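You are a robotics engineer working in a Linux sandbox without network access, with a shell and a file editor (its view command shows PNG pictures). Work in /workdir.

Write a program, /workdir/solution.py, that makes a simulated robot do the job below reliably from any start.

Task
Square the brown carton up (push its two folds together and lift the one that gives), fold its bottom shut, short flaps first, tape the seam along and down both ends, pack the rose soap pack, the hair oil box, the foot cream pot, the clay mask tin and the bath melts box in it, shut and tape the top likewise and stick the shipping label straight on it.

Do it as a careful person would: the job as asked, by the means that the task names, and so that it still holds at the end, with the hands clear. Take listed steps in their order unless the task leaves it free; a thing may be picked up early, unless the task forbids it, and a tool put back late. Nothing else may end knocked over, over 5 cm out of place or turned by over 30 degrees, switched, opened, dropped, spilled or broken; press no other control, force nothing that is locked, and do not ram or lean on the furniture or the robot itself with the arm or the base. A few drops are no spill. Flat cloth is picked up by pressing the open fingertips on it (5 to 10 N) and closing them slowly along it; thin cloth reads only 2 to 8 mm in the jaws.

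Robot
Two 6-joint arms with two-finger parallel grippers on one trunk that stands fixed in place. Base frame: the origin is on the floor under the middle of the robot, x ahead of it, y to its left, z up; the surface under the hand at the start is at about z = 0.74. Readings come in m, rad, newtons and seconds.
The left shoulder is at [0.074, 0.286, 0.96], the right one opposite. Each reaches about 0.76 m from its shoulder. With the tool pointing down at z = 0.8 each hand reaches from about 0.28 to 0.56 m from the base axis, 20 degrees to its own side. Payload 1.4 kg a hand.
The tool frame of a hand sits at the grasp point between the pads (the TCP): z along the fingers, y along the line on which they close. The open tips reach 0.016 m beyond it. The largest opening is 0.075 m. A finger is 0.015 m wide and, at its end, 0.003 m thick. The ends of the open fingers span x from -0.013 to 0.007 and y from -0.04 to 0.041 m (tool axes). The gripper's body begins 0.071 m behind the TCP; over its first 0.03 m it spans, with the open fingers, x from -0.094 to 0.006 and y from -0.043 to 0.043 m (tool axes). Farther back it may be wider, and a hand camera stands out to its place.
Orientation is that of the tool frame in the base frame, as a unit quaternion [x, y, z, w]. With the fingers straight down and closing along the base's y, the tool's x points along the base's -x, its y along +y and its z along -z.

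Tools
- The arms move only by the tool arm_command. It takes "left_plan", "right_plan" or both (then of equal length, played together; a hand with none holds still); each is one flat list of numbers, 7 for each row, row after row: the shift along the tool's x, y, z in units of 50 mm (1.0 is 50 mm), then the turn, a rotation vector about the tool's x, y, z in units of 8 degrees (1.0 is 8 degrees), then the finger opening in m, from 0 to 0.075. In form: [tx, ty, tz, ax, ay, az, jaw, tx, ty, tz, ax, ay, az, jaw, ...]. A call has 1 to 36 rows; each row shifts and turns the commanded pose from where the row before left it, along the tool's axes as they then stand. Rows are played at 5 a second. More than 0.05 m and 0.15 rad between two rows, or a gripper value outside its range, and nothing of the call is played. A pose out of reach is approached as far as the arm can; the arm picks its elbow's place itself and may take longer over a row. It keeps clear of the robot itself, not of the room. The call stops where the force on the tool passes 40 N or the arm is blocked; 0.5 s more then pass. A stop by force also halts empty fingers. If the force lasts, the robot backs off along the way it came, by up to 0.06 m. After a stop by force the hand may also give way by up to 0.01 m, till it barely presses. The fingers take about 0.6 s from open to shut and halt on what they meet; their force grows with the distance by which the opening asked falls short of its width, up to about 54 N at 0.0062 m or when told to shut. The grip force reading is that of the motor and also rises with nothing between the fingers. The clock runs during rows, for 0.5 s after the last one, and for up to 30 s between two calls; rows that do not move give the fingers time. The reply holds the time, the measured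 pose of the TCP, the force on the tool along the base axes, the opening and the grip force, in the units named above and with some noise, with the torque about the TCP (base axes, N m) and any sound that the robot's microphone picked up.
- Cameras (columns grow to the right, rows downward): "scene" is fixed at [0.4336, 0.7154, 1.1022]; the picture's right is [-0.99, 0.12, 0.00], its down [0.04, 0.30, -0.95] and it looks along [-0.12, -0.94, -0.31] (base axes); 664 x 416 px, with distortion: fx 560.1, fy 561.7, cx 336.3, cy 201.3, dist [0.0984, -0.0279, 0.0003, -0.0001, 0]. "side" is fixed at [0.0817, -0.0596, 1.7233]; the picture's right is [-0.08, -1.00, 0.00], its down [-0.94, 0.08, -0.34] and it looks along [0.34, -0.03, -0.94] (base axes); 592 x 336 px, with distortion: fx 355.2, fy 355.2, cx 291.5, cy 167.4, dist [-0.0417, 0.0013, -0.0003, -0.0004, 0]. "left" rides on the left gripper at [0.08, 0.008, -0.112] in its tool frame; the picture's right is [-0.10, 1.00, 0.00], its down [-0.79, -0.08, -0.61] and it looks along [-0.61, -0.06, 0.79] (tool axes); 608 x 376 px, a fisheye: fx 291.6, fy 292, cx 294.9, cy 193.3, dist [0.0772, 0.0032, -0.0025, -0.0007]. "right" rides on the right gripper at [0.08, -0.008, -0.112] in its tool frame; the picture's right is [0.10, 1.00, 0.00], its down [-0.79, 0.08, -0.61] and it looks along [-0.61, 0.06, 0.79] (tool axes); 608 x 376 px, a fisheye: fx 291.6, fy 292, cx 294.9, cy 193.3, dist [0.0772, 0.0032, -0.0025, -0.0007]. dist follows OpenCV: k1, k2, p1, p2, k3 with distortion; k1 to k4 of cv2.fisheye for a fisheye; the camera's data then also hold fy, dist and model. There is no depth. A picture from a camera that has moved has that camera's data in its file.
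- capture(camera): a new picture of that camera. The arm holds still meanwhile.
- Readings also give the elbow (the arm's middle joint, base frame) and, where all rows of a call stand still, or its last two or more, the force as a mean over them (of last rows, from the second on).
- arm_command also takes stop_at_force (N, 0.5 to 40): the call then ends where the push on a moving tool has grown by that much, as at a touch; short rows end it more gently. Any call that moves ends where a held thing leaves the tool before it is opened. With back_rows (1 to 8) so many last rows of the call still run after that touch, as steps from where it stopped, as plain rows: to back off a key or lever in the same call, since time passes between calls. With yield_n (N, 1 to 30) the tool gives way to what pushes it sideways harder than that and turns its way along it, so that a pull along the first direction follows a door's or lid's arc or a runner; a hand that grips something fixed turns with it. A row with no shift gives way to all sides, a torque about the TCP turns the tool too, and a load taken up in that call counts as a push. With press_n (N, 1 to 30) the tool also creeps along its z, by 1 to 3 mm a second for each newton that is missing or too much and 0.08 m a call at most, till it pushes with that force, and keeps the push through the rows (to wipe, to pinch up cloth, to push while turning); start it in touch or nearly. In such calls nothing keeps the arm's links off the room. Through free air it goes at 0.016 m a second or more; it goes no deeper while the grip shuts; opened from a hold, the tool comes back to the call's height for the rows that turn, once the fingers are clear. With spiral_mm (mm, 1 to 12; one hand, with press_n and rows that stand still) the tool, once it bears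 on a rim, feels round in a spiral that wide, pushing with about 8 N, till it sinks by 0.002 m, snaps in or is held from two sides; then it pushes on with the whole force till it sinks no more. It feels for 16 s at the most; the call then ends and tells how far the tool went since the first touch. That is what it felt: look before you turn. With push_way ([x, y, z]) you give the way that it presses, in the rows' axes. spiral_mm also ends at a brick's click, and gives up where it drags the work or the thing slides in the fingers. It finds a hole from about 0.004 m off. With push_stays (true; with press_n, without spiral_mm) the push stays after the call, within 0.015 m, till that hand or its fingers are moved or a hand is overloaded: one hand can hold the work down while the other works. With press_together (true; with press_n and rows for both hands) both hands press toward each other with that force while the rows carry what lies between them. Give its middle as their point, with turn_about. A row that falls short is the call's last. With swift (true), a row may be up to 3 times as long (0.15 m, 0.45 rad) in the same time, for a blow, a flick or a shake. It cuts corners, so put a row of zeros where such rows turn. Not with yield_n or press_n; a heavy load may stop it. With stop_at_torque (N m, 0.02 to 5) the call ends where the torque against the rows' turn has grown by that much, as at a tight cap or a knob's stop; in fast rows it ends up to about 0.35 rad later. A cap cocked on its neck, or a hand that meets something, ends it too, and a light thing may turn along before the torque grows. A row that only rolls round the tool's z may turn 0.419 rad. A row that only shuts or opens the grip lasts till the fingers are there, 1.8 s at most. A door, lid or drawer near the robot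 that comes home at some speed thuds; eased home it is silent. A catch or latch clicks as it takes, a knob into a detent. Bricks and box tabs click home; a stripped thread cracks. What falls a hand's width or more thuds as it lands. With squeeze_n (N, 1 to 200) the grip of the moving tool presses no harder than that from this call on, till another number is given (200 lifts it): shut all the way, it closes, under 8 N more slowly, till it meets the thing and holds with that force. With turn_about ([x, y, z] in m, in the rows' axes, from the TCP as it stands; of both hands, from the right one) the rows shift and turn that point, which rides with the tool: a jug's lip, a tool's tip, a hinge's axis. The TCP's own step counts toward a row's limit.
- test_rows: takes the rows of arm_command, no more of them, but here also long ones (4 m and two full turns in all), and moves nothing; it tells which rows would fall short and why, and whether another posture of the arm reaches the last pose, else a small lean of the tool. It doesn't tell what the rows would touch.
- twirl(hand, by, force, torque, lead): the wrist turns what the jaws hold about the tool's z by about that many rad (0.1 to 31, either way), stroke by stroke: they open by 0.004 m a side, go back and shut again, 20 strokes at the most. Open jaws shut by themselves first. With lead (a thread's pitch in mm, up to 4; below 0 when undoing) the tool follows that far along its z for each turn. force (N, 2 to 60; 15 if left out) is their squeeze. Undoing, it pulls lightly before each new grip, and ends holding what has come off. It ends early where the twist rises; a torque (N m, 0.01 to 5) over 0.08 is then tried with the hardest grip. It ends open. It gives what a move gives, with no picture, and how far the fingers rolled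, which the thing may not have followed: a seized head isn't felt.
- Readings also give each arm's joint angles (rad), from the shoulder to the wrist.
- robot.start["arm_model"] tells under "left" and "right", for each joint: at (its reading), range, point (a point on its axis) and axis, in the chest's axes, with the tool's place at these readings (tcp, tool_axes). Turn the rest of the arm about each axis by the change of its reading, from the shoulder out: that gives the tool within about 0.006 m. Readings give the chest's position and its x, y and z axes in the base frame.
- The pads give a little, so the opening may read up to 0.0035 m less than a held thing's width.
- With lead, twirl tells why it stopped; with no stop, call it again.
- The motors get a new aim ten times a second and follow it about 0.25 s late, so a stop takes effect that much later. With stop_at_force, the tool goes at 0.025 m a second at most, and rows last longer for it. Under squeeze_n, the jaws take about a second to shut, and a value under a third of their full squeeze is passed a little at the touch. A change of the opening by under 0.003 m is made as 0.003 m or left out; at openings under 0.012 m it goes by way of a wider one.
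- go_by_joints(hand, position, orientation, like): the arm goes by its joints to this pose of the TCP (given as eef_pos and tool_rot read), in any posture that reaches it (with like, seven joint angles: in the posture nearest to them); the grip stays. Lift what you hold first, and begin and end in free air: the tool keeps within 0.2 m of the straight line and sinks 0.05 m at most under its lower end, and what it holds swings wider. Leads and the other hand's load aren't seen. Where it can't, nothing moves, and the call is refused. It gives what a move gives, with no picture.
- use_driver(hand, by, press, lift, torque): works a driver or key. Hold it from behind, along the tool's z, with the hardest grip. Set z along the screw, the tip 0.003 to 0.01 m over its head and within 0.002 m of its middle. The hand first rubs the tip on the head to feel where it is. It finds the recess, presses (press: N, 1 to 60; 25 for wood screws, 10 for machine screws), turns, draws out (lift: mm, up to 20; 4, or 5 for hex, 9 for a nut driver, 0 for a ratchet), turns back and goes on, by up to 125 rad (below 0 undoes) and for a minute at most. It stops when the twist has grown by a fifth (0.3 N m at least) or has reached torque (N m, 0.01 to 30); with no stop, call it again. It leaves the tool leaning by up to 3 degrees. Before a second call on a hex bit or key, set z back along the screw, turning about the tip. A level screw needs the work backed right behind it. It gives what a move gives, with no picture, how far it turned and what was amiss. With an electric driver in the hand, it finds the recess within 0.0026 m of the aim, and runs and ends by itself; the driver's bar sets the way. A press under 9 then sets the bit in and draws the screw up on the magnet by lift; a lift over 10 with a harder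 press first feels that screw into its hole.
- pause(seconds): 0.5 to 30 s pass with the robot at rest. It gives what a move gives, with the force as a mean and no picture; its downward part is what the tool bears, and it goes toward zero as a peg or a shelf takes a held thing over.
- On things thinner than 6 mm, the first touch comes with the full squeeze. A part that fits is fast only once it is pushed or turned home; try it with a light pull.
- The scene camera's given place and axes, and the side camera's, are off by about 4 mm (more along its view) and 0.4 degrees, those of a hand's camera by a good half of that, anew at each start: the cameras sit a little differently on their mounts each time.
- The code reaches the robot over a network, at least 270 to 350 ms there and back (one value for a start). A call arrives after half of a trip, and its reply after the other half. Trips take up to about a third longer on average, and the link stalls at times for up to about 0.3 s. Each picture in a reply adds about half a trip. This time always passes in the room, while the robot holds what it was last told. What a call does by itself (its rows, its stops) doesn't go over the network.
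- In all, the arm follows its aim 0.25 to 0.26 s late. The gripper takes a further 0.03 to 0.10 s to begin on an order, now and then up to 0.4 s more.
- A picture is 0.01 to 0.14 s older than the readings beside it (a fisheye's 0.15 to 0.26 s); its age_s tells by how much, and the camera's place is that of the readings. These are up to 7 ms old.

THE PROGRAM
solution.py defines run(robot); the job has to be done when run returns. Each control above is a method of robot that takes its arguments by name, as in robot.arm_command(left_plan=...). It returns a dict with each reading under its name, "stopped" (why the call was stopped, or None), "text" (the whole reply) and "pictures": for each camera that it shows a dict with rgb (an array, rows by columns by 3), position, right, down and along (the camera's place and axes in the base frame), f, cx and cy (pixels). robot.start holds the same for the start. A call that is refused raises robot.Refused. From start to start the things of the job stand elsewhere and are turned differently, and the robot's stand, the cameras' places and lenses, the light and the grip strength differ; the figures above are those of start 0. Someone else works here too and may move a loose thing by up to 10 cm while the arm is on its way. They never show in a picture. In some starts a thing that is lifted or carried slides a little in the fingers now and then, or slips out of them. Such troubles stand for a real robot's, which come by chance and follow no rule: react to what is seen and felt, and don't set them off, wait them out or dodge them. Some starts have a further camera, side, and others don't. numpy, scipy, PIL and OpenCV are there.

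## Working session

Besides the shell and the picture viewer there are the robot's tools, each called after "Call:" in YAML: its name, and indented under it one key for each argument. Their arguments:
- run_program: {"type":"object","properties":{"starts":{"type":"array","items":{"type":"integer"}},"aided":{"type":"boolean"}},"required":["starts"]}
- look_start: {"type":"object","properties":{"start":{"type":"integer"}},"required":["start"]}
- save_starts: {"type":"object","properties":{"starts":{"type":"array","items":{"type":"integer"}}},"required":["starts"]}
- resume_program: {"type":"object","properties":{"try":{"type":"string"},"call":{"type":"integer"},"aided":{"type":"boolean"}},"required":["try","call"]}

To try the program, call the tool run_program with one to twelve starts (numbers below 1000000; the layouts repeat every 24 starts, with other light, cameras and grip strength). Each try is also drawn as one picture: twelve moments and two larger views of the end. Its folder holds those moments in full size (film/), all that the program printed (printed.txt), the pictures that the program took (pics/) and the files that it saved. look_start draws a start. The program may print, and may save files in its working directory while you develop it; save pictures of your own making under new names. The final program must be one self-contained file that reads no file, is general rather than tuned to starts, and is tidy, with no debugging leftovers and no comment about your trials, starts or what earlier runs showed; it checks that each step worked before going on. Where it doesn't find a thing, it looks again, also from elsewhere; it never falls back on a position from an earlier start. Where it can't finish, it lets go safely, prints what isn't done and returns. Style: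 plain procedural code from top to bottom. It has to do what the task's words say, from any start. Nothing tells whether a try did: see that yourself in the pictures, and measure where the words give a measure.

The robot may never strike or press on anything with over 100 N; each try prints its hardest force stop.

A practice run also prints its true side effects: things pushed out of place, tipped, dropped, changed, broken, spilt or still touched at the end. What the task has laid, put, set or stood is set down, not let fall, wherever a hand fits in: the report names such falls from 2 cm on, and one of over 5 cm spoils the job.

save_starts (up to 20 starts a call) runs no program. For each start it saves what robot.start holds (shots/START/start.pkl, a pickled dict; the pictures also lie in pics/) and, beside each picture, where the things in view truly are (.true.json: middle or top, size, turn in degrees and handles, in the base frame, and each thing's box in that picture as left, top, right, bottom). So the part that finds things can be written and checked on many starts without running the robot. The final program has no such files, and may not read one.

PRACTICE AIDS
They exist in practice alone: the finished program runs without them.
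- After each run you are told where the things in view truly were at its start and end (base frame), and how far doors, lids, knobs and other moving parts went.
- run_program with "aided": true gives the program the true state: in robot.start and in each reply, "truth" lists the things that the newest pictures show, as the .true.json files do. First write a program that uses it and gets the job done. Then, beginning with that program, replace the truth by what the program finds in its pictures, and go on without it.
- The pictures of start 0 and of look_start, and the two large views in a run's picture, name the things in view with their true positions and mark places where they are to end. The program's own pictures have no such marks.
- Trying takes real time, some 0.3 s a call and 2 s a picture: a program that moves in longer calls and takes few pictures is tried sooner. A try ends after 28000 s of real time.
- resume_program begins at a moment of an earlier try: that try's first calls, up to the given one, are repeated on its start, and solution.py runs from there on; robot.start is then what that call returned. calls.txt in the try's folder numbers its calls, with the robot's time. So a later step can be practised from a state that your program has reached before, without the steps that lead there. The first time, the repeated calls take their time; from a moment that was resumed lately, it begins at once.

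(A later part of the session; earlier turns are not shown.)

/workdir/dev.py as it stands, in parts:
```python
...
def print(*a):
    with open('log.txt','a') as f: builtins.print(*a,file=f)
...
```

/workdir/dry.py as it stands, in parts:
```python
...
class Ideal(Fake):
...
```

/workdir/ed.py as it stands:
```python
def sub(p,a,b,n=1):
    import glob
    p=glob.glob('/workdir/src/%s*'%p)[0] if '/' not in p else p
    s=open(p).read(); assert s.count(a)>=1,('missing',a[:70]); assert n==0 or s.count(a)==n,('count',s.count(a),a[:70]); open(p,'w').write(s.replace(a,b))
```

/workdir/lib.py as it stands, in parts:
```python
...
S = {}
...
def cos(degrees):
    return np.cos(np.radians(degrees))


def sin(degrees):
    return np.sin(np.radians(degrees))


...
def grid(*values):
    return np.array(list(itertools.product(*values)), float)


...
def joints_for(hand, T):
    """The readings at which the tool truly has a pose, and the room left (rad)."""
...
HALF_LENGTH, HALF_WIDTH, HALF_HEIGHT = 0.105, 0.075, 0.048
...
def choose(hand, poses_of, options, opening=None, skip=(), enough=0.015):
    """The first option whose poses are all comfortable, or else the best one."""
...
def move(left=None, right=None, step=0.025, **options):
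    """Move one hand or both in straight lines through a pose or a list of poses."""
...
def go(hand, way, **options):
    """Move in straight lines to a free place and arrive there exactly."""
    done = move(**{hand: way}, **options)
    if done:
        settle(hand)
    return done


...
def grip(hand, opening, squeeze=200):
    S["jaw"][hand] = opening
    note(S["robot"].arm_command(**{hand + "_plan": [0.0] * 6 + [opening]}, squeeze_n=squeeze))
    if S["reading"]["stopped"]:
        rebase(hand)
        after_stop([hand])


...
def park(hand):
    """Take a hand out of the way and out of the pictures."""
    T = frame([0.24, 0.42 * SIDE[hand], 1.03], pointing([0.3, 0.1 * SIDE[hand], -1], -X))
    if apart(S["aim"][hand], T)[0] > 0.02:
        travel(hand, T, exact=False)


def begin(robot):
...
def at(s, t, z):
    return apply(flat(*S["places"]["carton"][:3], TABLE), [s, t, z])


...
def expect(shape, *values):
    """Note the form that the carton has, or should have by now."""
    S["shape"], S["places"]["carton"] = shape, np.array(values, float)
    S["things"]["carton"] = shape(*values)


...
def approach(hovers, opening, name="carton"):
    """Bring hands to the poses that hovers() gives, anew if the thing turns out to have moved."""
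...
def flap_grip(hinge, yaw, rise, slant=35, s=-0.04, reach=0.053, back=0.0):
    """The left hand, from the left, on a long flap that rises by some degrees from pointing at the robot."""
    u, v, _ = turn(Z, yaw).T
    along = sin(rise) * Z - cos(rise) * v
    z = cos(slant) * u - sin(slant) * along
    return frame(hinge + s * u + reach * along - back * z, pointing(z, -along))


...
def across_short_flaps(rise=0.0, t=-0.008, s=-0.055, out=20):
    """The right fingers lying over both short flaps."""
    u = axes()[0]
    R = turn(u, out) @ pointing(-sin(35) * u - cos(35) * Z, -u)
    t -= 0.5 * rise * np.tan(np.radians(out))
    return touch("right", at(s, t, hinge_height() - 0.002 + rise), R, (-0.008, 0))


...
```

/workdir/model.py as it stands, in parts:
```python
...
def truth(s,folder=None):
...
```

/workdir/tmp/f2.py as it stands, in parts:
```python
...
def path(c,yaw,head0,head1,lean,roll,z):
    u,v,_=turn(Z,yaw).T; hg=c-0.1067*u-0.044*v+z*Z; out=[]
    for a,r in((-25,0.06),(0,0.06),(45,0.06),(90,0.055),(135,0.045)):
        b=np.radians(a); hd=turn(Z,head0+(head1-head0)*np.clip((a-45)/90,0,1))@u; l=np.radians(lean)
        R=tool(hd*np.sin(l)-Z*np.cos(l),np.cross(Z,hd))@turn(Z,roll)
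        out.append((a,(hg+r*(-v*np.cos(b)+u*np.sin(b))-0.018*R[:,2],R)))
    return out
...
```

```bash
cd /workdir && cat src/p9f_pack.py src/p9g_label.py src/p9z_job.py
```

```text
# ---------------------------------------------------------------------- packing

SLOTS = {"rose soap pack": (0.053, 0.031), "hair oil box": (-0.046, 0.038),
         "foot cream pot": (-0.065, -0.03), "clay mask tin": (-0.004, -0.028),
         "bath melts box": (0.061, -0.033)}
FLOOR = TABLE + 0.009


def spreader(k, angle, reach=0.055):
    """Shut fingers on the inner face of a short flap."""
    hand, R = ("left", from_left(24)) if k == LEFT else ("right", from_near(8))
    middle, inward = hinge(k)
    normal = cos(angle) * inward - sin(angle) * Z
    point = middle + reach * (sin(angle) * inward + cos(angle) * Z) + 0.003 * normal
    return reaching(hand, point, R, (0.007 * (k == LEFT), 0), -4 * (angle < 0) * normal)


def near_flap_grip(angle, reach=0.055):
    u, v = axes()
    along = cos(angle) * Z + sin(angle) * v
    return frame(hinge(NEAR)[0] + 0.04 * u + reach * along, pointing(-along, -u))


def spread_long_flaps():
    """With the far flap in the left hand, bend both long flaps outward."""
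    def bend(*parts):
        move([turned(held, hinge(FAR)[0], axes()[0], -40 * part) for part in parts],
             [near_flap_grip(-16 * part) for part in parts], step=0.012)

    held = turned(S["aim"]["left"], hinge(FAR)[0], axes()[0], -flap_angles()[FAR])
    travel("right", near_flap_grip(flap_angles()[NEAR], 0.12), 0.05, exact=False)
    go("right", near_flap_grip(flap_angles()[NEAR]))
    grip("right", 0.0)
    bend(0.33, 0.67, 1)
    #D show("long spread"); tru()
    wait(5)
    bend(0.55)
    grip("right", 0.03)
    move(right=near_flap_grip(-9, 0.13))
    let_flap_go()
    see_flaps(HANDS, near=(-16, 0), far=(-30, -6))


def spread_short_flaps():
    """Bend the short flaps outward, to make room for a hand in the carton."""
    approach(lambda: {"left": spreader(LEFT, 8, 0.12), "right": spreader(RIGHT, 8, 0.12)}, 0.0)
    move(spreader(LEFT, 15), spreader(RIGHT, 15))
    settle(*HANDS)
    move(*[[spreader(k, angle) for angle in range(0, -65, -16)] for k in (LEFT, RIGHT)], step=0.012)
    #D show("spread"); tru()
    wait(5)
    move(*[[spreader(k, -45), spreader(k, -15, 0.07), spreader(k, -10, 0.13)] for k in (LEFT, RIGHT)])
    see_flaps(HANDS, left=(-62, -14), right=(-62, -14))


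def hold_of(name, spin, lean, short=0.0):
    """The hand on a good, in the good's frame: turned about it, leaning, and short of its middle."""
    height = GOODS[name][0][2]
    low = max(0.3 * height, 0.008 + 0.008 * abs(sin(lean)), 0.033 + 0.085 * sin(lean) - 0.135 * cos(lean))
    tip = np.array([(0.62 * height - low) * np.tan(np.radians(lean)) - short, 0, low])
    return flat(0, 0, spin) @ tip_at(tip, pointing(sin(lean) * X - cos(lean) * Z, -X))


def spins_of(name):
    (length, _, _), is_round, _ = GOODS[name]
    return range(0, 360, 20 if is_round else 90 if length < 0.06 else 180)


def span_of(name, hold):
    """How wide a good is between the jaws."""
    (length, across, _), is_round, _ = GOODS[name]
    along, sideways = np.abs(hold[:2, 1])
    if is_round:
        return length
    return min(length * along + across * sideways, (across + 0.035 * along) / (sideways + 1e-6))


def good_balls(name, hold):
    (length, across, height), is_round, _ = GOODS[name]
    x, y = (length - height) / 2, (across - height) / 2
    middles = ring(0, 0, height / 2, x, y, 6) if is_round else grid([-x, 0, x], [-y, y], [height / 2])
    return put(inverse(hold), np.c_[middles, np.full(6, height / 2)])


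def hover(T, rise=0.06):
    return shifted(T, rise * Z - 0.3 * rise * T[..., :3, 2])


def taking_ease(hand, name, places, holds, opening=None):
    """How comfortably a hand takes a good from each place (x, y, yaw) with each hold."""
    poses = flat(*np.transpose(places), TABLE)[:, None] @ np.array(holds)
    poses = np.stack([poses, hover(poses)], -3)
    q, room = joints_for(hand, poses)
    score = 0.2 * room.min(-1)
    some = score > -0.01
    if some.any():
        opening = min(OPEN, GOODS[name][0][1] + 0.024) if opening is None else opening
        gaps = clearance(hand, q[some], opening, (name, "table", "arm")).min(-1)
        cameras = apply(poses[some][:, 0], [0.085, 0, -0.119])[:, 2] - 0.022 - TABLE
        score[some] = np.min([score[some], gaps, cameras], 0)
    return score


def in_slot(name, lean, rise=0.0):
    """The right hand with a good in the carton, leaning toward the nearer end and the nearer side."""
    s, t = SLOTS[name]
    T = flat(*at(s, t, 0)[:2], S["places"]["carton"][2], FLOOR + 0.005 + rise)
    T = T @ frame(R=turn(X, 12 * np.sign(t)) @ turn(Z, 180 * (s < 0))) @ hold_of(name, 0, lean)
    return T if rise < 0.15 else reaching("right", apply(T, 0.016 * Z), T[:3, :3])


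def slot_leans(name):
    """The least and the greatest lean with which the right hand fits in."""
    leans = np.arange(-12, 41, 4)
    poses = [[in_slot(name, lean, rise) for rise in (0.008, 0.04, 0.08, 0.11)] for lean in leans]
    score = ease("right", poses, GOODS[name][0][1] + 0.004, ("arm", "table", *GOODS)).min(1)
    return leans[score > min(0.004, score.max() - 0.002)][[0, -1]]


def holds_for(name, leans, spins=None):
    return [hold_of(name, spin, lean) for lean in leans for spin in spins or spins_of(name)]


def any_holds(name):
    """All holds on a good, the better ones first."""
    leans = 15, 0, 30, 40, 47, 54
    if GOODS[name][1]:
        return holds_for(name, leans)
    holds = [hold_of(name, spin + skew, lean, short) for skew in (0, 12, -12, 24, -24)
             for short in (0, 0.21 * GOODS[name][0][0]) for lean in leans for spin in spins_of(name)]
    return [hold for hold in holds if span_of(name, hold) < 0.066]


def best_ease(hand, name, holds):
    return taking_ease(hand, name, [S["places"][name]], holds).max()


def free_spots(name, hands, leans, margin):
    """Free places for a good, and how comfortably some hand could take it from there."""
    spots = grid(np.arange(S["edge"] + 0.06, 0.6, 0.025), np.arange(-0.3, 0.23, 0.025))
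    balls = np.c_[spots, np.full((len(spots), 2), [TABLE + 0.03, np.hypot(*GOODS[name][0][:2]) / 2])]
    spots = spots[(block_gap(balls[:, None], all_but(name)) > 0.012)
                  & (block_gap(balls[:, None], S["things"]["carton"]) > margin)]
    places = np.array([(*spot, yaw) for spot in spots for yaw in range(0, 360, 30)]).reshape(-1, 3)
    holds = holds_for(name, leans, [0])
    rating = np.max([taking_ease(hand, name, places, holds).max(1) for hand in hands], 0)
    rating = rating.reshape(len(spots), *((12, 1) if GOODS[name][1] else (2, 6)))
    return places, np.broadcast_to(rating.max(1, keepdims=True), rating.shape).ravel()


def plan_shift(name, places, rating, holds, opening=None):
    """How comfortably a good can be brought to one of some rated places, and how: hand, hold, place."""
    rating = np.minimum(rating, 0.02) - 0.005 * np.hypot(*(places - S["places"][name])[:, :2].T)
    best = (-1.0, None)
    for hand in HANDS:
        taking = taking_ease(hand, name, [S["places"][name]], holds, opening)[0].clip(max=0.018)
        taking -= 0.004 * np.arange(len(holds)) / len(holds)
        for k in np.argsort(-taking)[:10]:
            some = rating > best[0] + 0.001
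            if taking[k] > best[0] + 0.001 and some.any():
                score = taking_ease(hand, name, places[some], [holds[k]], opening)[:, 0]
                score = np.minimum(score, rating[some])
                if min(score.max(), taking[k]) > best[0]:
                    best = min(score.max(), taking[k]), (hand, holds[k], places[some][score.argmax()])
    return best


def finger_holds(name, way):
    """Shut fingers that move a good along a way: from behind it, or nearly upright on its top."""
    top, way = GOODS[name][0][2], turn(Z, -S["places"][name][2]) @ unit(way)
    holds = []
    for behind, leans in ((True, (25, 45, 58, 68)), (False, (10, 28))):
        for roll, lean in grid((0, 60, -60), leans):
            R = turn(Z, np.arange(0, 360, 20)) @ pointing(sin(lean) * X - cos(lean) * Z, -X) @ turn(Z, roll)
            if not behind:
                holds += list(tip_at((top + 0.005) * Z - 0.22 * GOODS[name][0][1] * way, R))
                continue
            spots = (top - 0.004) * Z - np.arange(0.022, 0.08, 0.003)[:, None, None] * way
            options = frame(spots - R @ [0, 0, 0.016 - 0.009 / cos(lean)], R)
            gaps = block_gap(put(options, hand_balls(0.0)[:30]), good_blocks(name, 0, 0, 0, 0))
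            holds += list(options[(gaps > 0.001).argmax(0), range(len(R))])
    return holds


def plan_drag(name):
    """As plan_shift, for a fingertip that moves a good over the table to where it can be gripped."""
    here, best = S["places"][name], (-1.0, None)
    for way in ring(0, 0, 0, 1, 1, 16):
        ways = np.outer([0.035, 0.06, 0.09], way)
        passing = flat(*(here + np.linspace(0.4, 1, 4)[:, None, None] * ways).T, TABLE)
        free = block_gap(put(passing, good_balls(name, np.eye(4))), all_but(name)).min(1) > 0.004
        places = here + ways[free & (here[0] + ways[:, 0] > S["edge"] + 0.05)]
        if len(places):
            rating = np.min([np.max([taking_ease(hand, name, places + off * X, any_holds(name)).max(1)
                                     for hand in HANDS], 0) for off in (0, 0.012)], 0)
            if rating.max() > best[0]:
                best = max(best, plan_shift(name, places, rating, finger_holds(name, way), 0.0),
                           key=lambda each: each[0])
    return best


def plan_bringing(name, spots):
    """A shift of a good to one of some spots or, if that is too tight, a drag: ease, step and how."""
    score, how = plan_shift(name, *spots, any_holds(name))
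    if score < 0:
        dragged, way = plan_drag(name)
        if dragged > score + 0.002:
            return dragged, drag_good, way
    return score, shift_good, how


def plan_gathering(name):
    """The step that a good needs now, if it would be hard to reach beside the open carton."""
    things, place = dict(S["things"]), S["places"]["carton"]
    S["lower"] = (90, 90, 90, 90)
    first = standing(*work_place(0.37), 90, 0, 0, 0, 0)
    future = standing(*work_place(0.42, 0.08), 90, -8, -40, -22, -40)
    S["things"] = {key: things[key] for key in things if key not in GOODS} | {"carton": future}
    balls = put(flat(*S["places"][name], TABLE), good_balls(name, np.eye(4)))
    spots = None
    if (block_gap(balls, first + future + flat_carton(*place[:3])) < 0.008
            or max(best_ease(hand, name, any_holds(name)) for hand in HANDS) < 0.008):
        S["things"] = things | {"carton": first + future + flat_carton(*place[:3])}
        spots = free_spots(name, HANDS, (15, 35), 0.045)
    S["things"], S["lower"] = things, (0, 0, 0, 0)
    return plan_bringing(name, spots) if spots else (0.0, None, None)


def packing_holds(name):
    least, most = slot_leans(name)
    return holds_for(name, (*np.linspace(least, most, 3)[[1, 0, 2]], most + 6, least - 6))


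def plan_packing(name):
    """How comfortably a good can be taken for packing, and the step that it needs first."""
    best = best_ease("right", name, packing_holds(name)), None, None
    if best[0] < 0.008:
        other = plan_bringing(name, free_spots(name, ["right"], slot_leans(name), 0.03))
        if other[0] > best[0] + 0.002:
            return other
    return best


def take_good(hand, name, holds):
    """Pick a good up with the best of some holds, and tell which."""
    chosen = []

    def hovers():
        score = np.minimum(taking_ease(hand, name, [S["places"][name]], holds)[0], 0.012)
        chosen[:] = [holds[np.argmax(score - 0.004 * np.arange(len(holds)) / len(holds))]]
        return {hand: hover(flat(*S["places"][name], TABLE) @ chosen[0], 0.07)}

    for _ in range(3):
        approach(hovers, OPEN, name)
        hovers()
        hold = chosen[0]
        T = flat(*S["places"][name], TABLE) @ hold
        S["jaw"][hand] = min(OPEN, span_of(name, hold) + 0.024)
        go(hand, hover(T, 0.04))
        go(hand, T, step=0.015)
        grip(hand, 0.0, 25)
        if min(abs(width(hand) + 0.001 - size) for size in GOODS[name][0]) < 0.006:
            del S["things"][name]
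            S["load"] = name, hand, hold
            carry(hand, good_balls(name, hold), 0.8)
            move(**{hand: hover(T, 0.07)})
            return hold
        grip(hand, OPEN)
        move(**{hand: hover(T, 0.07)})
    raise Failed("the %s cannot be gripped" % name)


def set_down(hand, T, wider):
    """Lower what is held till it stands, near a pose, and open the fingers by some more."""
    go(hand, shifted(T, 0.012 * Z), step=0.015)
    for _ in range(2):
        if pose(hand)[2, 3] > T[2, 3] + 0.003:
            feel(hand, (T[2, 3] - 0.008 - pose(hand)[2, 3]) * Z, 8)
    #D log("   off", np.round(1000 * (pose(hand) - T)[:3, 3]))
    S["load"] = None
    carry(hand)
    grip(hand, min(OPEN, width(hand) + wider))


def lay_good(name, hand, hold, place):
    T = flat(*place, TABLE) @ hold
    travel(hand, hover(T, 0.06), exact=False)
    set_down(hand, T, 0.02)
    remember(name, place + [0, 0, 0 if GOODS[name][1] else wrap(heading(hold @ frame(R=turn(Z, 90))), 90)])
    move(**{hand: hover(T, 0.07)})


def shift_good(name, hand, hold, place):
    park(OTHER[hand])
    take_good(hand, name, [hold])
    lay_good(name, hand, hold, place)


def drag_good(name, hand, hold, place):
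    way = place - S["places"][name]
    park(OTHER[hand])
    travel(hand, hover(flat(*S["places"][name], TABLE) @ hold), 0.0, exact=False)
    if see_thing(name, hand):
        return
    T = flat(*S["places"][name], TABLE) @ hold
    tip = apply(T, 0.016 * Z)
    down = 8 * Z * (tip[2] > TABLE + GOODS[name][0][2])
    go(hand, shifted(T, 0.75e-3 * down))
    move(**{hand: [loaded(hand, T, -down, tip),
                   loaded(hand, shifted(T, way), 3 * unit(way) - down, tip + way)]}, step=0.008)
    #D show("dragged")
    move(**{hand: [shifted(T, 0.9 * way + 0.01 * Z), hover(shifted(T, 0.9 * way))]})
    remember(name, S["places"][name] + way)
    see_thing(name, hand)


def gather_goods():
    """Bring the goods that the standing carton would cut off to better places."""
    for name in sorted(GOODS, key=lambda name: -S["places"][name][0]):
        for _ in range(3):
            score, step, how = plan_gathering(name)
            #D step and log("gather", name, "%.3f" % score, step.__name__, how and (how[0], how[2]))
            if not how or score < -0.012:
                break
            step(name, *how)


def open_for_packing():
    if S["shape"] is lying:
        stand_up(*work_place(0.42, 0.08))
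    else:
        travel("left", long_flap_grip(FAR, flap_angles()[FAR], 0.07), 0.04, exact=False)
        go("left", long_flap_grip(FAR, flap_angles()[FAR]))
        grip("left", 0.0)
    spread_long_flaps()
    spread_short_flaps()


def fell_in(name):
    """Whether a good that was lost over the open carton is gone from the table."""
    s, t, _ = apply(inverse(flat(*S["places"]["carton"][:3])), S["places"][name] * [1, 1, 0])
    if abs(s) > HALF_LENGTH + 0.04 or abs(t) > HALF_WIDTH + 0.02:
        return False
    try:
        see_thing(name)
    except Failed:
        del S["things"][name]
    return name not in S["things"]


def pack_good(name):
    if name not in S["things"] or fell_in(name):
        return
    for _ in range(4):
        score, step, how = plan_packing(name)
        #D log("pack", name, slot_leans(name), "%.3f" % score, how and (step.__name__, how[0], how[2]))
        if score < -0.006:
            raise Failed("the %s is out of reach" % name)
        if not how:
            break
        step(name, *how)
    park("left")
    hold = take_good("right", name, packing_holds(name))
    lean = -np.degrees(np.arcsin(hold[2, 0]))
    lean = np.clip(lean, *slot_leans(name))
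    travel("right", in_slot(name, lean, 0.19), exact=False)
    see_carton("right")
    go("right", in_slot(name, lean, 0.18))
    go("right", [in_slot(name, lean, rise) for rise in (0.11, 0.055)])
    T = in_slot(name, lean)
    if width("right") < 0.02:
        raise Slipped("the %s has left the fingers" % name)
    set_down("right", T, 0.008)
    move(right=[shifted(T, -0.035 * T[:3, 2]), *[in_slot(name, lean, rise) for rise in (0.07, 0.11, 0.18)]])
    #D tru("right"); log("     good", good_truth(name))


# -------------------------------------------------------------------- labelling

def label_grip(T, lean, side, back=0.0, rise=0.0):
    """The left fingers on the near end of a label that lies in the frame T."""
    z = sin(lean) * X - cos(lean) * Z
    return T @ tip_at([-0.044 - back, 0, rise], pointing(z, side * Y))


def on_feeder():
    return flat(*S["places"]["label"], TABLE + 0.075)


def on_lid():
    return flat(*at(0, -0.035, 0)[:2], S["places"]["carton"][2], TABLE + hinge_height() + 0.003)


def label_shows(hand, T):
    """Whether a hand's camera sees the label lying in a frame."""
    pic = snap(hand)
    points = apply(T, grid(np.linspace(-0.02, 0.05, 8), np.linspace(-0.03, 0.03, 7), [0]))
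    score = colour_scores([pic], [likeness(pic, PAPER)], points[None])[0]
    #D log("   label shows %.2f" % score)
    return score > 0.15


def take_label():
    how = []

    def taking(side, lean):
        return [label_grip(on_feeder(), lean, side, *more) for more in ((0.05, 0), (0, 0), (-0.02, 0.08))]

    def hovers():
        how[:] = choose("left", taking, grid([1, -1], [65, 75, 55, 45]), 0.04, ("label",))[0][::-1]
        return {"left": label_grip(on_feeder(), *how, 0.06, 0.04)}

    park("right")
    approach(hovers, 0.04, "label")
    go("left", label_grip(on_feeder(), *how, 0.045))
    go("left", label_grip(on_feeder(), *how), step=0.012)
    grip("left", 0.0)
    #D show("pinch")
    move(left=label_grip(on_feeder(), *how, -0.04, 0.12), step=0.008)
    if label_shows("left", on_feeder()):
        raise Failed("the label has not come off its feeder")
    return how[1]


def on_label(along, across, rise, push=0):
    """The shut right fingers over the label."""
    return reaching("right", apply(on_lid(), [along, across, rise]), from_near(12), push=-push * Z)


def lay_label(side):
    def lowering(angle, rise=0.0):
        return label_grip(on_lid(), 58, side, 0.103 * (cos(angle) - 1), 0.1 * sin(angle) + rise)

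    carry("left", rod((0, 0, 0.03), (0, 0, 0.09), 0.045))
    travel("left", lowering(45, 0.05), exact=False)
    carry("left")
    see_carton("left")
    go("left", lowering(45, 0.015))
    move(left=[lowering(angle) for angle in (42, 30, 18, 5)], step=0.008)
    #D show("lowered"); tru(); label_truth()
    travel("right", on_label(0.04, 0, 0.04), 0.0)
    for along in (0.04, 0.02, 0):
        move(right=[on_label(along, 0, 0.008), on_label(along, 0, 0.001, 6)], step=0.006)
        if along:
            move(right=on_label(along, 0, 0.008), step=0.006)
    grip("left", 0.014)
    move(left=[shifted(lowering(5), 0.004 * Z - 0.03 * axes()[0]), astride_seam(0.03, s=-0.1)], step=0.008)
    S["jaw"]["left"] = 0.05
    move(left=[astride_seam(0.01, s=-0.093), astride_seam(0, 20, s=-0.093)], step=0.008)
    for across, end in grid([0, 0.024, -0.024], [-0.054, 0.054]):
        move(right=[on_label(0, across, 0.008), on_label(0, across, 0, 8),
                    on_label(end, across, 0, 8), on_label(end, across, 0.008)], step=0.008)
    move(astride_seam(0.05, s=-0.1), on_label(0.04, 0, 0.1))
    #D tru(); label_truth(); snaps(*HANDS)


def stick_label():
    if "label side" not in S or width("left") > 0.004:
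        S["label side"] = take_label()
    lay_label(S["label side"])
    see_carton(*HANDS)
    if not label_shows("right", on_lid()):
        raise Failed("the label is not on the lid")


# ---------------------------------------------------------------------- the job

def clear_hands(slipped=False):
    """Put back what is held, let go of everything and draw both hands back."""
    if S["load"]:
        name, hand, hold = S["load"]
        if slipped:
            T = pose(hand) @ inverse(hold)
            remember(name, np.r_[T[:2, 3], heading(T)])
        elif name == "gun":
            put_gun_down(S["places"][name])
        else:
            lay_good(name, hand, hold, S["places"][name])
    S["load"] = None
    for hand in HANDS:
        carry(hand)
        if hand not in free_hands():
            grip(hand, min(OPEN, width(hand) + 0.01))
            with contextlib.suppress(Failed):
                slide(hand, -0.06 * S["aim"][hand][:3, 2])
    for hand in HANDS:
        park(hand)


def look_carton_over():
    """See what form the carton has now."""
    if S["shape"] is standing:
        see_flaps((), **dict.fromkeys(WALLS, (-45, 91)))
    elif S["shape"] is lying:
        see_carton(scan=[(3, range(2, 112, 5))])


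def attempt(step, *what):
    """Do a step, and after a mishap clear the hands, look and do it again."""
    for tries_left in (2, 1, 0):
        try:
            return step(*what)
        except (Failed, S["robot"].Refused) as trouble:
            print("Trouble: %s." % trouble)
            #D log("TROUBLE [%d]" % D["n"], trouble); tru()
            clear_hands(isinstance(trouble, Slipped))
            if not tries_left:
                raise
            look_carton_over()


JOB = [("find the things", survey),
       ("bring the goods within reach", gather_goods),
       ("square the carton up", square_up),
       ("fold the short bottom flaps", fold_first_short_flaps),
       ("fold the long bottom flaps", fold_long_flaps),
       ("tape the bottom", tape_seam),
       ("turn the carton over", tip_over),
       ("open its top", open_for_packing),
       *[("pack the " + name, pack_good, name) for name in GOODS],
       ("fold the short top flaps", fold_spread_flaps),
       ("fold the long top flaps", fold_long_flaps),
       ("tape the top", tape_seam),
       ("stick the label on", stick_label),
       ("put the tape gun back", put_gun_back),
       ("draw the hands back", clear_hands)]


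def run(robot):
    #D robot = Proxy(robot)
    begin(robot)
    for k, (_, step, *what) in enumerate(JOB):
        try:
            attempt(step, *what)
            #D mark("%d" % k, JOB[k][0])
        except (Failed, robot.Refused):
            print("Not done: %s." % ", ".join(words for words, *_ in JOB[k:]))
            return
    print("The carton is packed, sealed and labelled.")
```

```bash
cd /workdir && cat dry.py src/dev.py build.py exp/full.py exp/upto.py; cat lg.sh ov.sh on.sh r.sh
```

```text
"""dry.py [layouts]: the whole job with an ideal robot and no vision; prints the tight spots"""
import sys; sys.path.insert(0,'/workdir')
from off import *
import traceback, multiprocessing as mp
KNOWN={0:(.553,-.526,19),3:(.557,-.452,16),17:(.488,-.661,9),20:(.634,-.525,1),22:(.682,-.607,20)}
OFF={0:(.196,-.66),17:(.144,-.76),20:(.292,-.61),22:(.292,-.76),23:(.292,-.76)}
W={}
def where():
    f=sys._getframe(2); names=[]
    while f: names.append(f.f_code.co_name); f=f.f_back
    names=[n for n in names if n not in('f','play','move','go','slide','settle','feel','travel','grip','both','bend','roll','approach','park','<listcomp>','arm_command')]
    return names[0]
class Ideal(Fake):
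    def arm_command(s,**kw):
        plans={h:np.reshape(kw[h+'_plan'],(-1,7)) for h in HANDS if h+'_plan' in kw}; n=len(next(iter(plans.values()))); fn=where(); Q={}
        for h in HANDS:
            T=frame(s.r[h+'_eef_pos'],Rotation.from_quat(s.r[h+'_tool_rot']).as_matrix()); Ts=[]
            for k in range(n):
                if h in plans: T=T@nudge(np.r_[plans[h][k,:3]*0.05,plans[h][k,3:6]*8])
                Ts.append(T)
            Q[h]=solve_arm(h,np.array(Ts))
        B={h:arm_balls(h,Q[h][0],with_load=False) for h in HANDS}
        def put_(kind,v,limit):
            if v<limit: W[fn,kind]=min(W.get((fn,kind),9),v)
        put_('arms',min(ball_gap(B['left'][k],B['right'][k]) for k in range(n)),0.025)
        for h in plans:
            put_(h[0]+'spare',Q[h][1].min(),0.011); put_(h[0]+'frame',block_gap(B[h],ROBOT_FRAME).min(),0.0); put_(h[0]+'room',block_gap(B[h],S['room']).min(),0.0)
            L=arm_balls(h,Q[h][0]); put_(h[0]+'table',(L[...,2]-L[...,3]).min()-TABLE,-0.03)
            for name,bl in S['things'].items():
                if name!='carton' and not (name=='gun' and 'gun' in fn) and not (name in GOODS and fn.endswith('_good') and np.linalg.norm(S['places'][name][:2]-pose(h)[:2,3])<0.13 and name==W.get('good')) and not(name=='label' and 'label' in fn): put_(h[0]+':'+name.split()[-2 if name in GOODS else 0],block_gap(L,bl).min(),0.002)
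        r=Fake.arm_command(s,**kw); r['text']=''
        for h in HANDS: r[h+'_force']=[0,0,20]
        if fn=='grip_gun' and S['jaw']['right']==0: r['right_width']=0.0217
        elif fn=='take_good':
            for h in plans:
                if S['jaw'][h]==0: r[h+'_width']=GOODS[W['good']][0][1]
        elif S['load'] and S['jaw'][S['load'][1]]==0: r[S['load'][1]+'_width']=0.0217 if S['load'][0]=='gun' else GOODS[S['load'][0]][0][1]
        if fn=='lay_tape': r['text']='heard: rip'
        if fn=='cut_tape' and S['aim']['right'][2,3]>0 and W.setdefault('cuts',0)%3==2: r['text']='heard: snap'
        if fn=='cut_tape': W['cuts']+=1
        return r
def one(n):
    W.clear(); W['n']=n; D['stdout']=0; D['quiet']=1; D['n']=0
    T=model.truth(n); c=T['brown carton']; x,y=c['centre'][:2]
    cl=T.get('purple face cloth'); edge,side=OFF.get(n) or ((cl['centre'][0]-0.108,cl['centre'][1]-1.045) if cl else (round((x-0.025)/0.05)*0.05+0.025-0.18,round((y+0.005)/0.05)*0.05-0.51))
    def survey_():
        S['edge']=edge; S['room']=[block((-0.5,1.2),(-1.2,side-0.015),(0,1.05))]
        for k in GOODS: remember(k,np.r_[T[k]['centre'][:2],T[k]['yaw']])
        l=T['shipping label']; remember('label',np.r_[l['centre'][:2],wrap(l['yaw']+(90 if l['size'][0]<l['size'][1] else 0),180)])
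        remember('gun',np.array(KNOWN.get(n,(edge+0.36,side+0.108,11)))); remember('card',np.array([max(edge+0.45,T['bath melts box']['centre'][0]+0.07),y-0.03,0])); S['lower']=(0,)*4; expect(flat_carton,x,y,c['yaw'])
        for h in HANDS: park(h)
    def see_carton_(*hands,scan=()):
        v=S['places']['carton'].copy(); fn=where()
        if scan and scan[0][0]==3: v[3]=18 if v[3]<30 else 90
        for k,ch in scan:
            if k>3 and len(ch)>3: v[k]={'crease_short_flaps':68,'fold_long_flaps':50,'tape_seam':90}.get(sys._getframe(2).f_code.co_name,v[k])
        expect(S['shape'],*v); return False
    def see_thing_(name,*hands): W['good']=name; return False
    def fell(name): W['good']=name; return False
    shows=iter([False,True]*3)
    nothing=lambda *a,**k: None
    lib.__dict__.update(see_carton=see_carton_,see_thing=see_thing_,see_gun_in_hand=lambda:True,label_shows=lambda *a:next(shows),snap=nothing,snaps=nothing,tru=lambda *a:{},mark=nothing,gun_truth=nothing,inspect_ends=nothing,good_truth=nothing,label_truth=nothing,fell_in=fell)
    if hasattr(lib,'DRY'): lib.DRY()
    begin(Ideal(n)); out=''
    try:
        survey_()
        for k,(words,step,*what) in enumerate(JOB[1:]): step(*what)
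    except Failed as e: out='FAILED at %s: %s [%s]'%(words,e,' '.join(f.name for f in traceback.extract_tb(e.__traceback__)[1:]))
    except Exception: out=traceback.format_exc()[-700:]
    by={}
    for key,v in W.items():
        if isinstance(key,tuple): by.setdefault(key[0],[]).append('%s%d'%(key[1],round(v*1000)))
    return '%d t=%d %s | '%(n,S['reading']['t'],out)+'; '.join('%s %s'%(k,' '.join(v)) for k,v in by.items())
if __name__=='__main__':
    with mp.Pool(2) as p:
        for line in p.imap(one,[int(a) for a in sys.argv[1:]] or range(24)): print(line,flush=True)
# ---- development aids
import builtins, pickle, os, time, json
np.set_printoptions(precision=3, suppress=True, linewidth=200)
D = dict(n=0, pics=[], truth={}, quiet=False)
def log(*a):
    if D.get('stdout'): builtins.print(*a)
    elif not D['quiet']:
        with open('log.txt', 'a') as f: builtins.print(*a, file=f)
def show(tag=''):
    log('[%d] %s t=%.0f' % (D['n'], tag, S['reading']['t']), *['| %s %d %d %d F %d %d %d w%.1f' % (h[0], *np.round(pose(h)[:3, 3] * 1000), *np.round(force(h)), width(h) * 1000) for h in HANDS])
def keep_pic(pic):
    pic['n'] = D['n']; pic['truth'] = dict(D['truth']); pic['tag'] = '%d %s' % (D['n'], pic['name'])
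    D['pics'].append({k: v for k, v in pic.items() if k not in ('tone', 'free')})
def check_path(hand, q, room):
    if room.min() < 0: log('   UNREACHABLE', hand, np.round(np.degrees(q[room.argmin()])), '%.2f' % room.min())
    g = ball_gap(arm_balls(hand, q[-1:]), arm_balls(OTHER[hand], joints_for(OTHER[hand], S['aim'][OTHER[hand]])[0])).min()
    if g < 0.005: log('   CLOSE arms %.3f' % g)
class Proxy:
    def __init__(s, r): s.r = r; s.start = r.start; s.Refused = r.Refused; s.take(r.start)
    def take(s, r):
        if 'truth' in r:
            if D.get('tn') != D['n'] - 1: D['truth'] = {}
            D['truth'] = {**D['truth'], **{t['name']: t for t in r['truth']}}; D['tn'] = D['n']; D.setdefault('seen', {}).update(D['truth'])
    def __getattr__(s, name):
        def f(**kw):
            r = getattr(s.r, name)(**kw); D['n'] += 1
            if name == 'capture': s.take(r)
            if r.get('stopped'): log('   [%d] STOPPED' % D['n'], 'touch' if 'as was asked' in r['stopped'] else r['stopped'][:100])
            h = [l[:260] for l in r.get('text', '').splitlines() if name != 'capture' and not l.startswith(('t:', 'left_', 'right_', 'chest', 'stops so', 'stopped')) and 'joints allow' not in l and not l.startswith('hardest press') and not l.startswith('heard: rip')]
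            if h: log('   [%d]' % D['n'], *h)
            return r
        return f
def save_pics():
    pickle.dump((D['pics'], plain()), open('pics.pkl', 'wb'))
def mark(name, words=''):
    if words: D['k'] = int(name) + 1
    elif 'k' in D: name += str(D['k'])
    log('== %s at call %d t=%.0f %s' % (name, D['n'], S['reading']['t'], words))
    pickle.dump((plain(), {k: v for k, v in D.items() if k != 'pics'}), open('mark_%s.pkl' % name, 'wb'))
def restore(robot, folder, name):
    s, d = pickle.load(open('%s/mark_%s.pkl' % (folder, name), 'rb')); S.clear(); S.update(s); D.update(d); S['robot'] = Proxy(robot); S.setdefault('load', None); S.setdefault('room', []); S.setdefault('weight', dict.fromkeys(HANDS, (0 * Z, Z))); S['shape'] = globals().get(S.get('shape'))
def start_no():
    return int(os.getcwd().split('start')[-1].split('_')[0])
def shear_now(T):
    for k in('right','left','back'):
        if 'brown carton %s wall'%k in T: a=T['brown carton %s wall'%k]['now']; return 180-a if k=='back' else a
    return 0
def compare(v):
    T=D['truth']; c=T.get('brown carton'); out=''
    if c:
        p=np.array(c['centre'])
        if S['shape'] is standing: p=p+(0.07675*turn(Z,c['yaw']+shear_now(T))[:,0] if not S['lower'][0] else -0.07675*turn(Z,v[2]+180-shear_now(T))[:,0])
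        out='err %d %d yaw %.1f' % (*np.round((v[:2]-p[:2])*1000), wrap(v[2]-c['yaw'],180))
    return out+' sh %d'%shear_now(T)+angles(T)
def angles(T):
    return ''.join(' %s%s=%d'%(k[13],k[13:].split()[1][0].upper(),t['now']) for k,t in sorted(T.items()) if 'flap' in k and abs(t['now'])>2 and abs(t['now']-90)>1.5)
def tru(cam='scene'):
    S['robot'].capture(camera=cam); T=D['truth']; c=T.get('brown carton',{})
    log('     true',c.get('centre'),c.get('yaw'),'tilt',c.get('tilt'),'sh %d'%shear_now(T)+angles(T))
    return T
def plain(): return {k: getattr(v, '__name__', v) for k, v in S.items() if k != 'robot'}
def compare_thing(name,v):
    t=D['truth'].get({'gun':'teal tape gun','label':'shipping label'}.get(name,name))
    return 'err %d %d yaw %.1f'%(*np.round((v[:2]-t['centre'][:2])*1000),wrap(v[2]-t['yaw'],90)) if t else ''
def gun_truth():
    T=tru(); g=T.get('teal tape gun'); G=pose('right')@inverse(S['gun grip'])
    log('     true stz',*np.round(1000*roller_place()).astype(int))
def inspect_ends():
    with contextlib.suppress(Failed): inspect_ends2()
def inspect_ends2():
    u,v=axes(); z=hinge_height()-0.02
    travel('left',frame(at(-0.15,0,z+0.07),pointing(0.8*u-0.6*Z,-u)),0.075,exact=False); snap('left'); park('left')
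    def view(a,b,c): return [frame(at(0.11+a,-b,z+0.06),pointing(-c*u+0.5*v-0.75*Z,u-v))]
    travel('right',view(*choose('right',view,grid([0.06,0.03,0],[0.03,0.08],[0.4,0.2,0]))[0])[0],0.075,exact=False); snap('right'); park('right')
def good_truth(name):
    t=D['truth'].get(name)
    return t and (np.round(1000*apply(inverse(flat(*S['places']['carton'][:3],TABLE)),t['centre'])),round(wrap(t['yaw']-S['places']['carton'][2],180)),t.get('tilt'))

def label_truth():
    t=D['truth'].get('shipping label'); log('     label',t and {k:v for k,v in t.items() if k not in('name','box')})
"""build.py final | build.py EXP [text to add] | imported: load()"""
import sys,glob,re,os
os.chdir(os.path.dirname(os.path.abspath(__file__)))
def parts(): return ''.join(open(f).read() for f in sorted(glob.glob('src/p*.py')))
def dev(): return re.sub(r'#D ','',parts())+'\n'+open('src/dev.py').read()
open('lib.py','w').write(dev())
if __name__=='__main__':
    a=sys.argv[1:]
    if a and a[0]=='final': open('solution.py','w').write(re.sub(r'^ *#D .*\n','',parts(),flags=re.M).rstrip()+'\n')
    elif a: open('solution.py','w').write(dev()+'\n'+open(a[0]).read()+'\n'+'\n'.join(a[1:])+'\n')
whole=run
def run(robot):
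    try: whole(robot)
    finally: save_pics()
whole=run
def run(robot):
    global attempt
    del JOB[UPTO+1:]
    if ONCE:
        def attempt(step,*what):
            try: return step(*what)
            except (Failed,S['robot'].Refused) as e: log("TROUBLE [%d]" % D["n"], e); tru(); raise
    try: whole(robot)
    finally: save_pics()
#!/bin/bash
# lg.sh NNN [grep -v pattern]
cd /workdir; for d in $(ls -d runs/$1*); do echo "## $d"; grep -v "] hardest press\|calibrate\|^found\|^travel\|STOPPED touch${2:+\|$2}" $d/log.txt | awk '/^     true/{sub(/^ +true/," T"); printf "%s",$0;next}{printf "\n%s",$0}' | tr -s ' ' | cut -c1-${W:-190} | tail -${N:-200}; echo; grep -A22 Traceback $d/printed.txt | tail -6; done
#!/bin/bash
# ov.sh NNN: overview of a run
cd /workdir; for d in $(ls -dv runs/$1*); do echo "${d#runs/}: $(grep '^==' $d/log.txt | grep -v ready | awk '{printf "%s@%s ", $2, $5}' | awk '{print $(NF-1), $NF}') stops $(grep -c 'STOPPED stop' $d/log.txt) reach $(grep -c 'out of reach' $d/log.txt)"; grep "TROUBLE\|^==" $d/log.txt | awk '/^==/{k=$2;next}{print "    after " k ": " $0}' | cut -c1-120; grep -A30 Traceback $d/printed.txt | tail -4; done
#!/bin/bash
# on.sh FROM MARK UPTO [rest of the current step as a list of functions]
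cd /workdir; python3 build.py exp/on.py "FROM='$1';MARK='$2';UPTO=$3;FIRST=[$4]"
#!/bin/bash
# r.sh FROM MARK "name=step,..."
cd /workdir; python3 build.py exp/r.py "FROM='$1';MARK='$2';STEPS=dict($3)"
```

```bash
cd /workdir && cat > tmp/e1.py <<'EOF'
from ed import sub
sub('p9b', '''    how = {}

    def grip_at(slant, drop=0.0, back=0.0):
        shear = S["places"]["carton"][3]
        hinge = at(0.15 * cos(shear), -HALF_HEIGHT, 0.005 + 0.15 * sin(shear) - drop)
        return flap_grip(hinge, S["places"]["carton"][2], 25, slant, back=back)

    def hovers():
        how["slant"] = choose("left", lambda slant: [grip_at(slant, 0.022, 0.1), grip_at(slant)],
                              [(35,), (42,), (28,)], 0.05, ("carton", "arm"))[0][0]
        return {"left": grip_at(how["slant"], 0.022, 0.1)}

    park("right")
    approach(hovers, 0.05)
    slant = how["slant"]
    go("left", grip_at(slant, 0.022))
    S["jaw"]["left"] = 0.012
    move(left=grip_at(slant), step=0.006)
    grip("left", 0.0)
''', '''    how = []

    def grip_at(rise, slant, drop=0.0, back=0.0):
        shear = S["places"]["carton"][3]
        height = 0.005 + 0.15 * sin(shear) - drop * 0.053 * sin(rise)
        return flap_grip(at(0.15 * cos(shear), -HALF_HEIGHT, height), S["places"]["carton"][2],
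                         rise, slant, back=back)

    def gripping(*way):
        return [grip_at(*way, 1, 0.09), grip_at(*way, 1), grip_at(*way)]

    def hovers():
        how[:] = choose("left", gripping, grid([25, 32, 40], [35, 28, 42]), 0.07, ("carton",), 0.012)[0]
        return {"left": grip_at(*how, 1, 0.09)}

    park("right")
    approach(hovers, 0.07)
    rise, slant = how
    go("left", grip_at(*how, 1))
    for opening, drop in ((0.04, 0.5), (0.012, 0)):
        S["jaw"]["left"] = opening
        move(left=grip_at(*how, drop), step=0.006)
    grip("left", 0.0)
''')
sub('p9b', '25 + 85 * k, slant)', 'rise + (110 - rise) * k, slant)')
EOF
python3 tmp/e1.py || PYTHONPATH=. python3 tmp/e1.py; python3 build.py; time OMP_NUM_THREADS=1 python3 dry.py
```

```text
0 t=962  | crack_open l:cream0; stand_up lframe0; crease_short_flaps arms13; lay_good rspare8; fold_spread_flaps arms7; fold_long_flaps lframe-7; lay_tape rframe-1; lay_label arms24
1 t=1033  | crease_short_flaps arms12; grip_gun rspare8; let_gun_go rroom-3; take_good lspare11 rspare10; fold_spread_flaps arms6; lay_label arms23
2 t=1068  | crack_open l:oil1; crease_short_flaps arms17; tip_over lframe-8; stand_up lframe-3; drag_good rspare4; fold_spread_flaps arms13; lay_tape l:label-2 lspare10; lay_label arms23
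3 t=973  | crease_short_flaps arms16; take_good rspare8; pack_good rspare10; fold_spread_flaps arms10; lay_tape arms23; lay_label arms25
4 t=1051  | drag_good rspare11; take_good r:label-5 rspare10; crease_short_flaps arms14; fold_spread_flaps arms9; lay_label arms25
5 t=946  | crack_open l:mask-2; lean_over l:mask-4; crease_short_flaps arms17; take_good l:label-1; fold_spread_flaps arms11; lay_label arms24
6 t=994  | crease_short_flaps arms17; grip_gun rspare8; let_gun_go rroom-3; take_good rspare8; pack_good rspare10; fold_spread_flaps arms14; lay_tape lspare11; lay_label arms24
7 t=1002  | crack_open r:gun-18 l:cream-4; lean_over r:gun-8 l:cream0; crease_short_flaps arms14; take_good rspare8; fold_spread_flaps arms8; lay_label arms24
8 t=967  | crack_open r:gun-2; lean_over l:mask0; crease_short_flaps arms12; take_good rspare7; pack_good rspare10; fold_spread_flaps arms7; lay_tape arms23; lay_label arms24
9 t=972  | lean_over l:mask-1; crease_short_flaps arms13; take_good rspare8; fold_spread_flaps arms8; lay_label arms24
10 t=971  | crack_open l:mask1; lean_over l:mask1; crease_short_flaps arms14; fold_spread_flaps arms9; lay_label arms24
11 t=984  | crack_open rspare0 l:cream-5; lean_over rspare1 l:cream-3; crease_short_flaps arms17; take_good rspare9; pack_good rspare11; fold_spread_flaps arms12; lay_label arms24
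12 t=949  | crease_short_flaps arms17; take_good rspare9; pack_good rspare10; fold_spread_flaps arms12; lay_tape arms24; lay_label arms24
13 t=1037  | lean_over l:label2; stand_up lframe-2; crease_short_flaps arms14; fold_spread_flaps arms8; lay_tape l:label-8; lay_label arms24
14 t=980  | crease_short_flaps arms13; take_good rspare9; fold_spread_flaps arms7; lay_tape lspare2; lay_label arms24
15 t=984  | drag_good lframe-3; lean_over l:label2; stand_up lframe-2; crease_short_flaps arms13; lay_good rspare9; fold_spread_flaps arms7; fold_long_flaps lframe-7; lay_tape rframe-1; lay_label arms24
16 t=994  | crease_short_flaps arms13; take_good rspare6; pack_good rspare11; fold_spread_flaps arms8; lay_tape arms23; lay_label arms24
17 t=1045  | stand_up lframe-6; crease_short_flaps arms13; take_good rspare10; fold_spread_flaps arms8; fold_long_flaps lframe-9; lay_tape rframe-1; lay_label arms24
18 t=936  | crease_short_flaps arms15; take_good rspare9; fold_spread_flaps arms9; lay_label arms23
19 t=1048  | stand_up lspare8; crease_short_flaps arms25; grip_gun rspare10; fold_spread_flaps arms18; lay_tape lspare10; lay_label arms24
20 t=1013  | crack_open r:gun-14; crease_short_flaps arms16; take_good rspare4; pack_good rspare5; fold_spread_flaps arms10; lay_tape arms24
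21 t=970  | crack_open l:mask0; crease_short_flaps arms17; let_gun_go rroom-3; take_good rspare8; fold_spread_flaps arms13; lay_tape rframe-1; lay_label arms25
22 t=1056  | lay_good rspare11; crease_short_flaps arms16; lay_tape lspare8; take_good l:label-4; fold_spread_flaps arms9; lay_label arms23; shift_gun rspare6; let_gun_go rspare6; clear_hands rspare11
23 t=165 FAILED at fold the long bottom flaps: a place is out of reach of the right arm [fold_long_flaps fold_far_flap travel] | crack_open l:mask-7; lean_over l:mask-5; stand_up lspare0
real	3m24.520s
user	6m43.083s
sys	0m1.055s
```

```bash
cd /workdir && cat tmp/wp.py; OMP_NUM_THREADS=1 python3 tmp/wp.py 23 2 19 2>&1 | tail -30; python3 - <<'EOF'
import model
T=model.truth(23)
for k,t in T.items():
    if 'flap' not in k and 'wall' not in k: print(k,t['centre'],t['size'],t['yaw'])
EOF
```

```text
import sys; sys.path.insert(0,'/workdir')
import dry; from dry import *
def DRY():
    if not hasattr(lib,'su0'):
        lib.su0=lib.stand_up
        def stand_up(*a):
            print(W['n'],'stand',S['places']['carton'],'->',np.array(a),'edge %.2f'%S['edge'],{k.split()[-2]:S['places'][k][:2].round(2).tolist() for k in GOODS} if S['lower'][0] and W['n'] in(2,19,22,23,4) else '',flush=True); lib.su0(*a)
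        lib.stand_up=stand_up
        lib.pg0=lib.plan_gathering
        def pg(name):
            r=lib.pg0(name)
            if r[1]: print(W['n'],'gather',name,'%.3f'%r[0],r[1].__name__,S['places'][name],r[2] and r[2][2],flush=True)
            return r
        lib.plan_gathering=pg
lib.DRY=DRY
del JOB[8:]
with mp.Pool(2) as p:
    for line in p.imap(one,[int(a) for a in sys.argv[1:]] or range(24)): print(line,flush=True)
23 gather bath melts box 0.018 shift_good [  0.65   -0.112 -78.   ] [  0.427   0.1   300.   ]
2 gather foot cream pot 0.018 shift_good [  0.461  -0.047 -75.   ] [ 0.305  0.    90.   ]
2 stand [  0.42   -0.229 -89.     90.   ] -> [  0.35  -0.22 -58.  ] edge 0.25 
23 stand [   0.522   -0.239 -106.      90.   ] -> [  0.47  -0.22 -54.  ] edge 0.29 
23 t=165 FAILED at fold the long bottom flaps: a place is out of reach of the right arm [fold_long_flaps fold_far_flap travel] | crack_open l:mask-7; lean_over l:mask-5; stand_up lspare0
19 gather bath melts box 0.018 shift_good [ 0.657 -0.235 86.   ] [  0.479   0.    120.   ]
2 stand [  0.367  -0.209 -58.     90.   ] -> [  0.45  -0.24 -58.  ] edge 0.25 {'soap': [0.38, 0.09], 'oil': [0.39, -0.03], 'cream': [0.31, 0.0], 'mask': [0.58, -0.05], 'melts': [0.66, -0.17]}
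19 gather clay mask tin 0.018 shift_good [  0.548  -0.091 -69.   ] [  0.404   0.1   300.   ]
2 t=455  | crack_open l:oil1; crease_short_flaps arms17; tip_over lframe-8; stand_up lframe-3
19 stand [  0.455  -0.292 -90.     90.   ] -> [  0.44  -0.22 -58.  ] edge 0.29 
19 stand [  0.457  -0.209 -58.     90.   ] -> [  0.45  -0.24 -58.  ] edge 0.29 {'soap': [0.35, 0.01], 'oil': [0.56, 0.04], 'cream': [0.36, -0.09], 'mask': [0.4, 0.1], 'melts': [0.48, 0.0]}
19 t=474  | stand_up lspare8; crease_short_flaps arms25; grip_gun rspare10
brown carton [0.521, -0.244, 0.742] [0.21, 0.096, 0.004] -106.0
rose soap pack [0.392, 0.014, 0.754] [0.078, 0.05, 0.028] 162.0Traceback (most recent call last):
  File "<stdin>", line 4, in <module>
KeyError: 'centre'
```

```bash
cd /workdir && cat > tmp/t1.py <<'EOF'
import sys; sys.path.insert(0,'/workdir')
import dry; from dry import *
T=model.truth(23)
for k,t in T.items():
    if 'flap' not in k and 'wall' not in k and 'centre' in t: print(k,t['centre'],t['size'],t['yaw'])
begin(Ideal(23)); S['lower']=(0,)*4
for x in (0.35,0.41,0.44,0.46,0.48):
  for y in (-0.22,-0.17):
    row=[]
    for yaw in (-66,-58,-50):
        expect(standing,x,y,yaw,90,0,0,0,0)
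        P=[across_short_flaps(0.09,s=-0.025),across_short_flaps(0.05),across_short_flaps(),across_short_flaps(0.095,-0.012,-0.035,35)]
        row.append(joints_for('right',np.array(P))[1].round(2))
    print(x,y,*row)
EOF
OMP_NUM_THREADS=1 python3 tmp/t1.py
```

```text
brown carton [0.521, -0.244, 0.742] [0.21, 0.096, 0.004] -106.0
rose soap pack [0.392, 0.014, 0.754] [0.078, 0.05, 0.028] 162.0
hair oil box [0.516, 0.074, 0.757] [0.092, 0.034, 0.034] -126.0
foot cream pot [0.369, -0.108, 0.759] [0.05, 0.05, 0.038] -56.0
clay mask tin [0.513, -0.049, 0.754] [0.054, 0.054, 0.028] 157.0
bath melts box [0.65, -0.112, 0.758] [0.056, 0.046, 0.036] -78.0
shipping label [0.621, 0.032, 0.815] [0.076, 0.114, 0.0] -81.0Traceback (most recent call last):
  File "/workdir/tmp/t1.py", line 5, in <module>
    if 'flap' not in k and 'wall' not in k and 'centre' in t: print(k,t['centre'],t['size'],t['yaw'])
                                                                                  ~^^^^^^^^
KeyError: 'size'
```

```bash
cd /workdir && sed -i "s/ and 'centre' in t/ and 'size' in t and 0/" tmp/t1.py && OMP_NUM_THREADS=1 python3 tmp/t1.py
```

```text
0.35 -0.22 [0.21 0.46 0.68 0.36] [0.1  0.34 0.55 0.21] [-0.01  0.22  0.43  0.07]
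0.35 -0.17 [0.36 0.62 0.84 0.58] [0.23 0.48 0.7  0.42] [0.11 0.35 0.56 0.26]
0.41 -0.22 [0.2  0.44 0.63 0.43] [0.06 0.3  0.48 0.25] [-0.07  0.16  0.35  0.08]
0.41 -0.17 [0.33 0.58 0.77 0.63] [0.18 0.42 0.61 0.44] [0.04 0.28 0.46 0.25]
0.44 -0.22 [0.17 0.41 0.59 0.44] [0.02 0.26 0.44 0.24] [-0.14  0.11  0.29  0.05]
0.44 -0.17 [0.3  0.54 0.72 0.63] [0.14 0.38 0.56 0.43] [-0.02  0.22  0.4   0.22]
0.46 -0.22 [0.14 0.38 0.56 0.44] [-0.03  0.22  0.39  0.23] [-0.2   0.07  0.24  0.03]
0.46 -0.17 [0.27 0.5  0.68 0.62] [0.1  0.34 0.51 0.41] [-0.08  0.17  0.35  0.19]
0.48 -0.22 [0.1  0.35 0.52 0.43] [-0.08  0.18  0.35  0.21] [-0.28  0.01  0.18 -0.  ]
0.48 -0.17 [0.23 0.47 0.64 0.6 ] [0.04 0.29 0.46 0.39] [-0.16  0.12  0.29  0.16]
```

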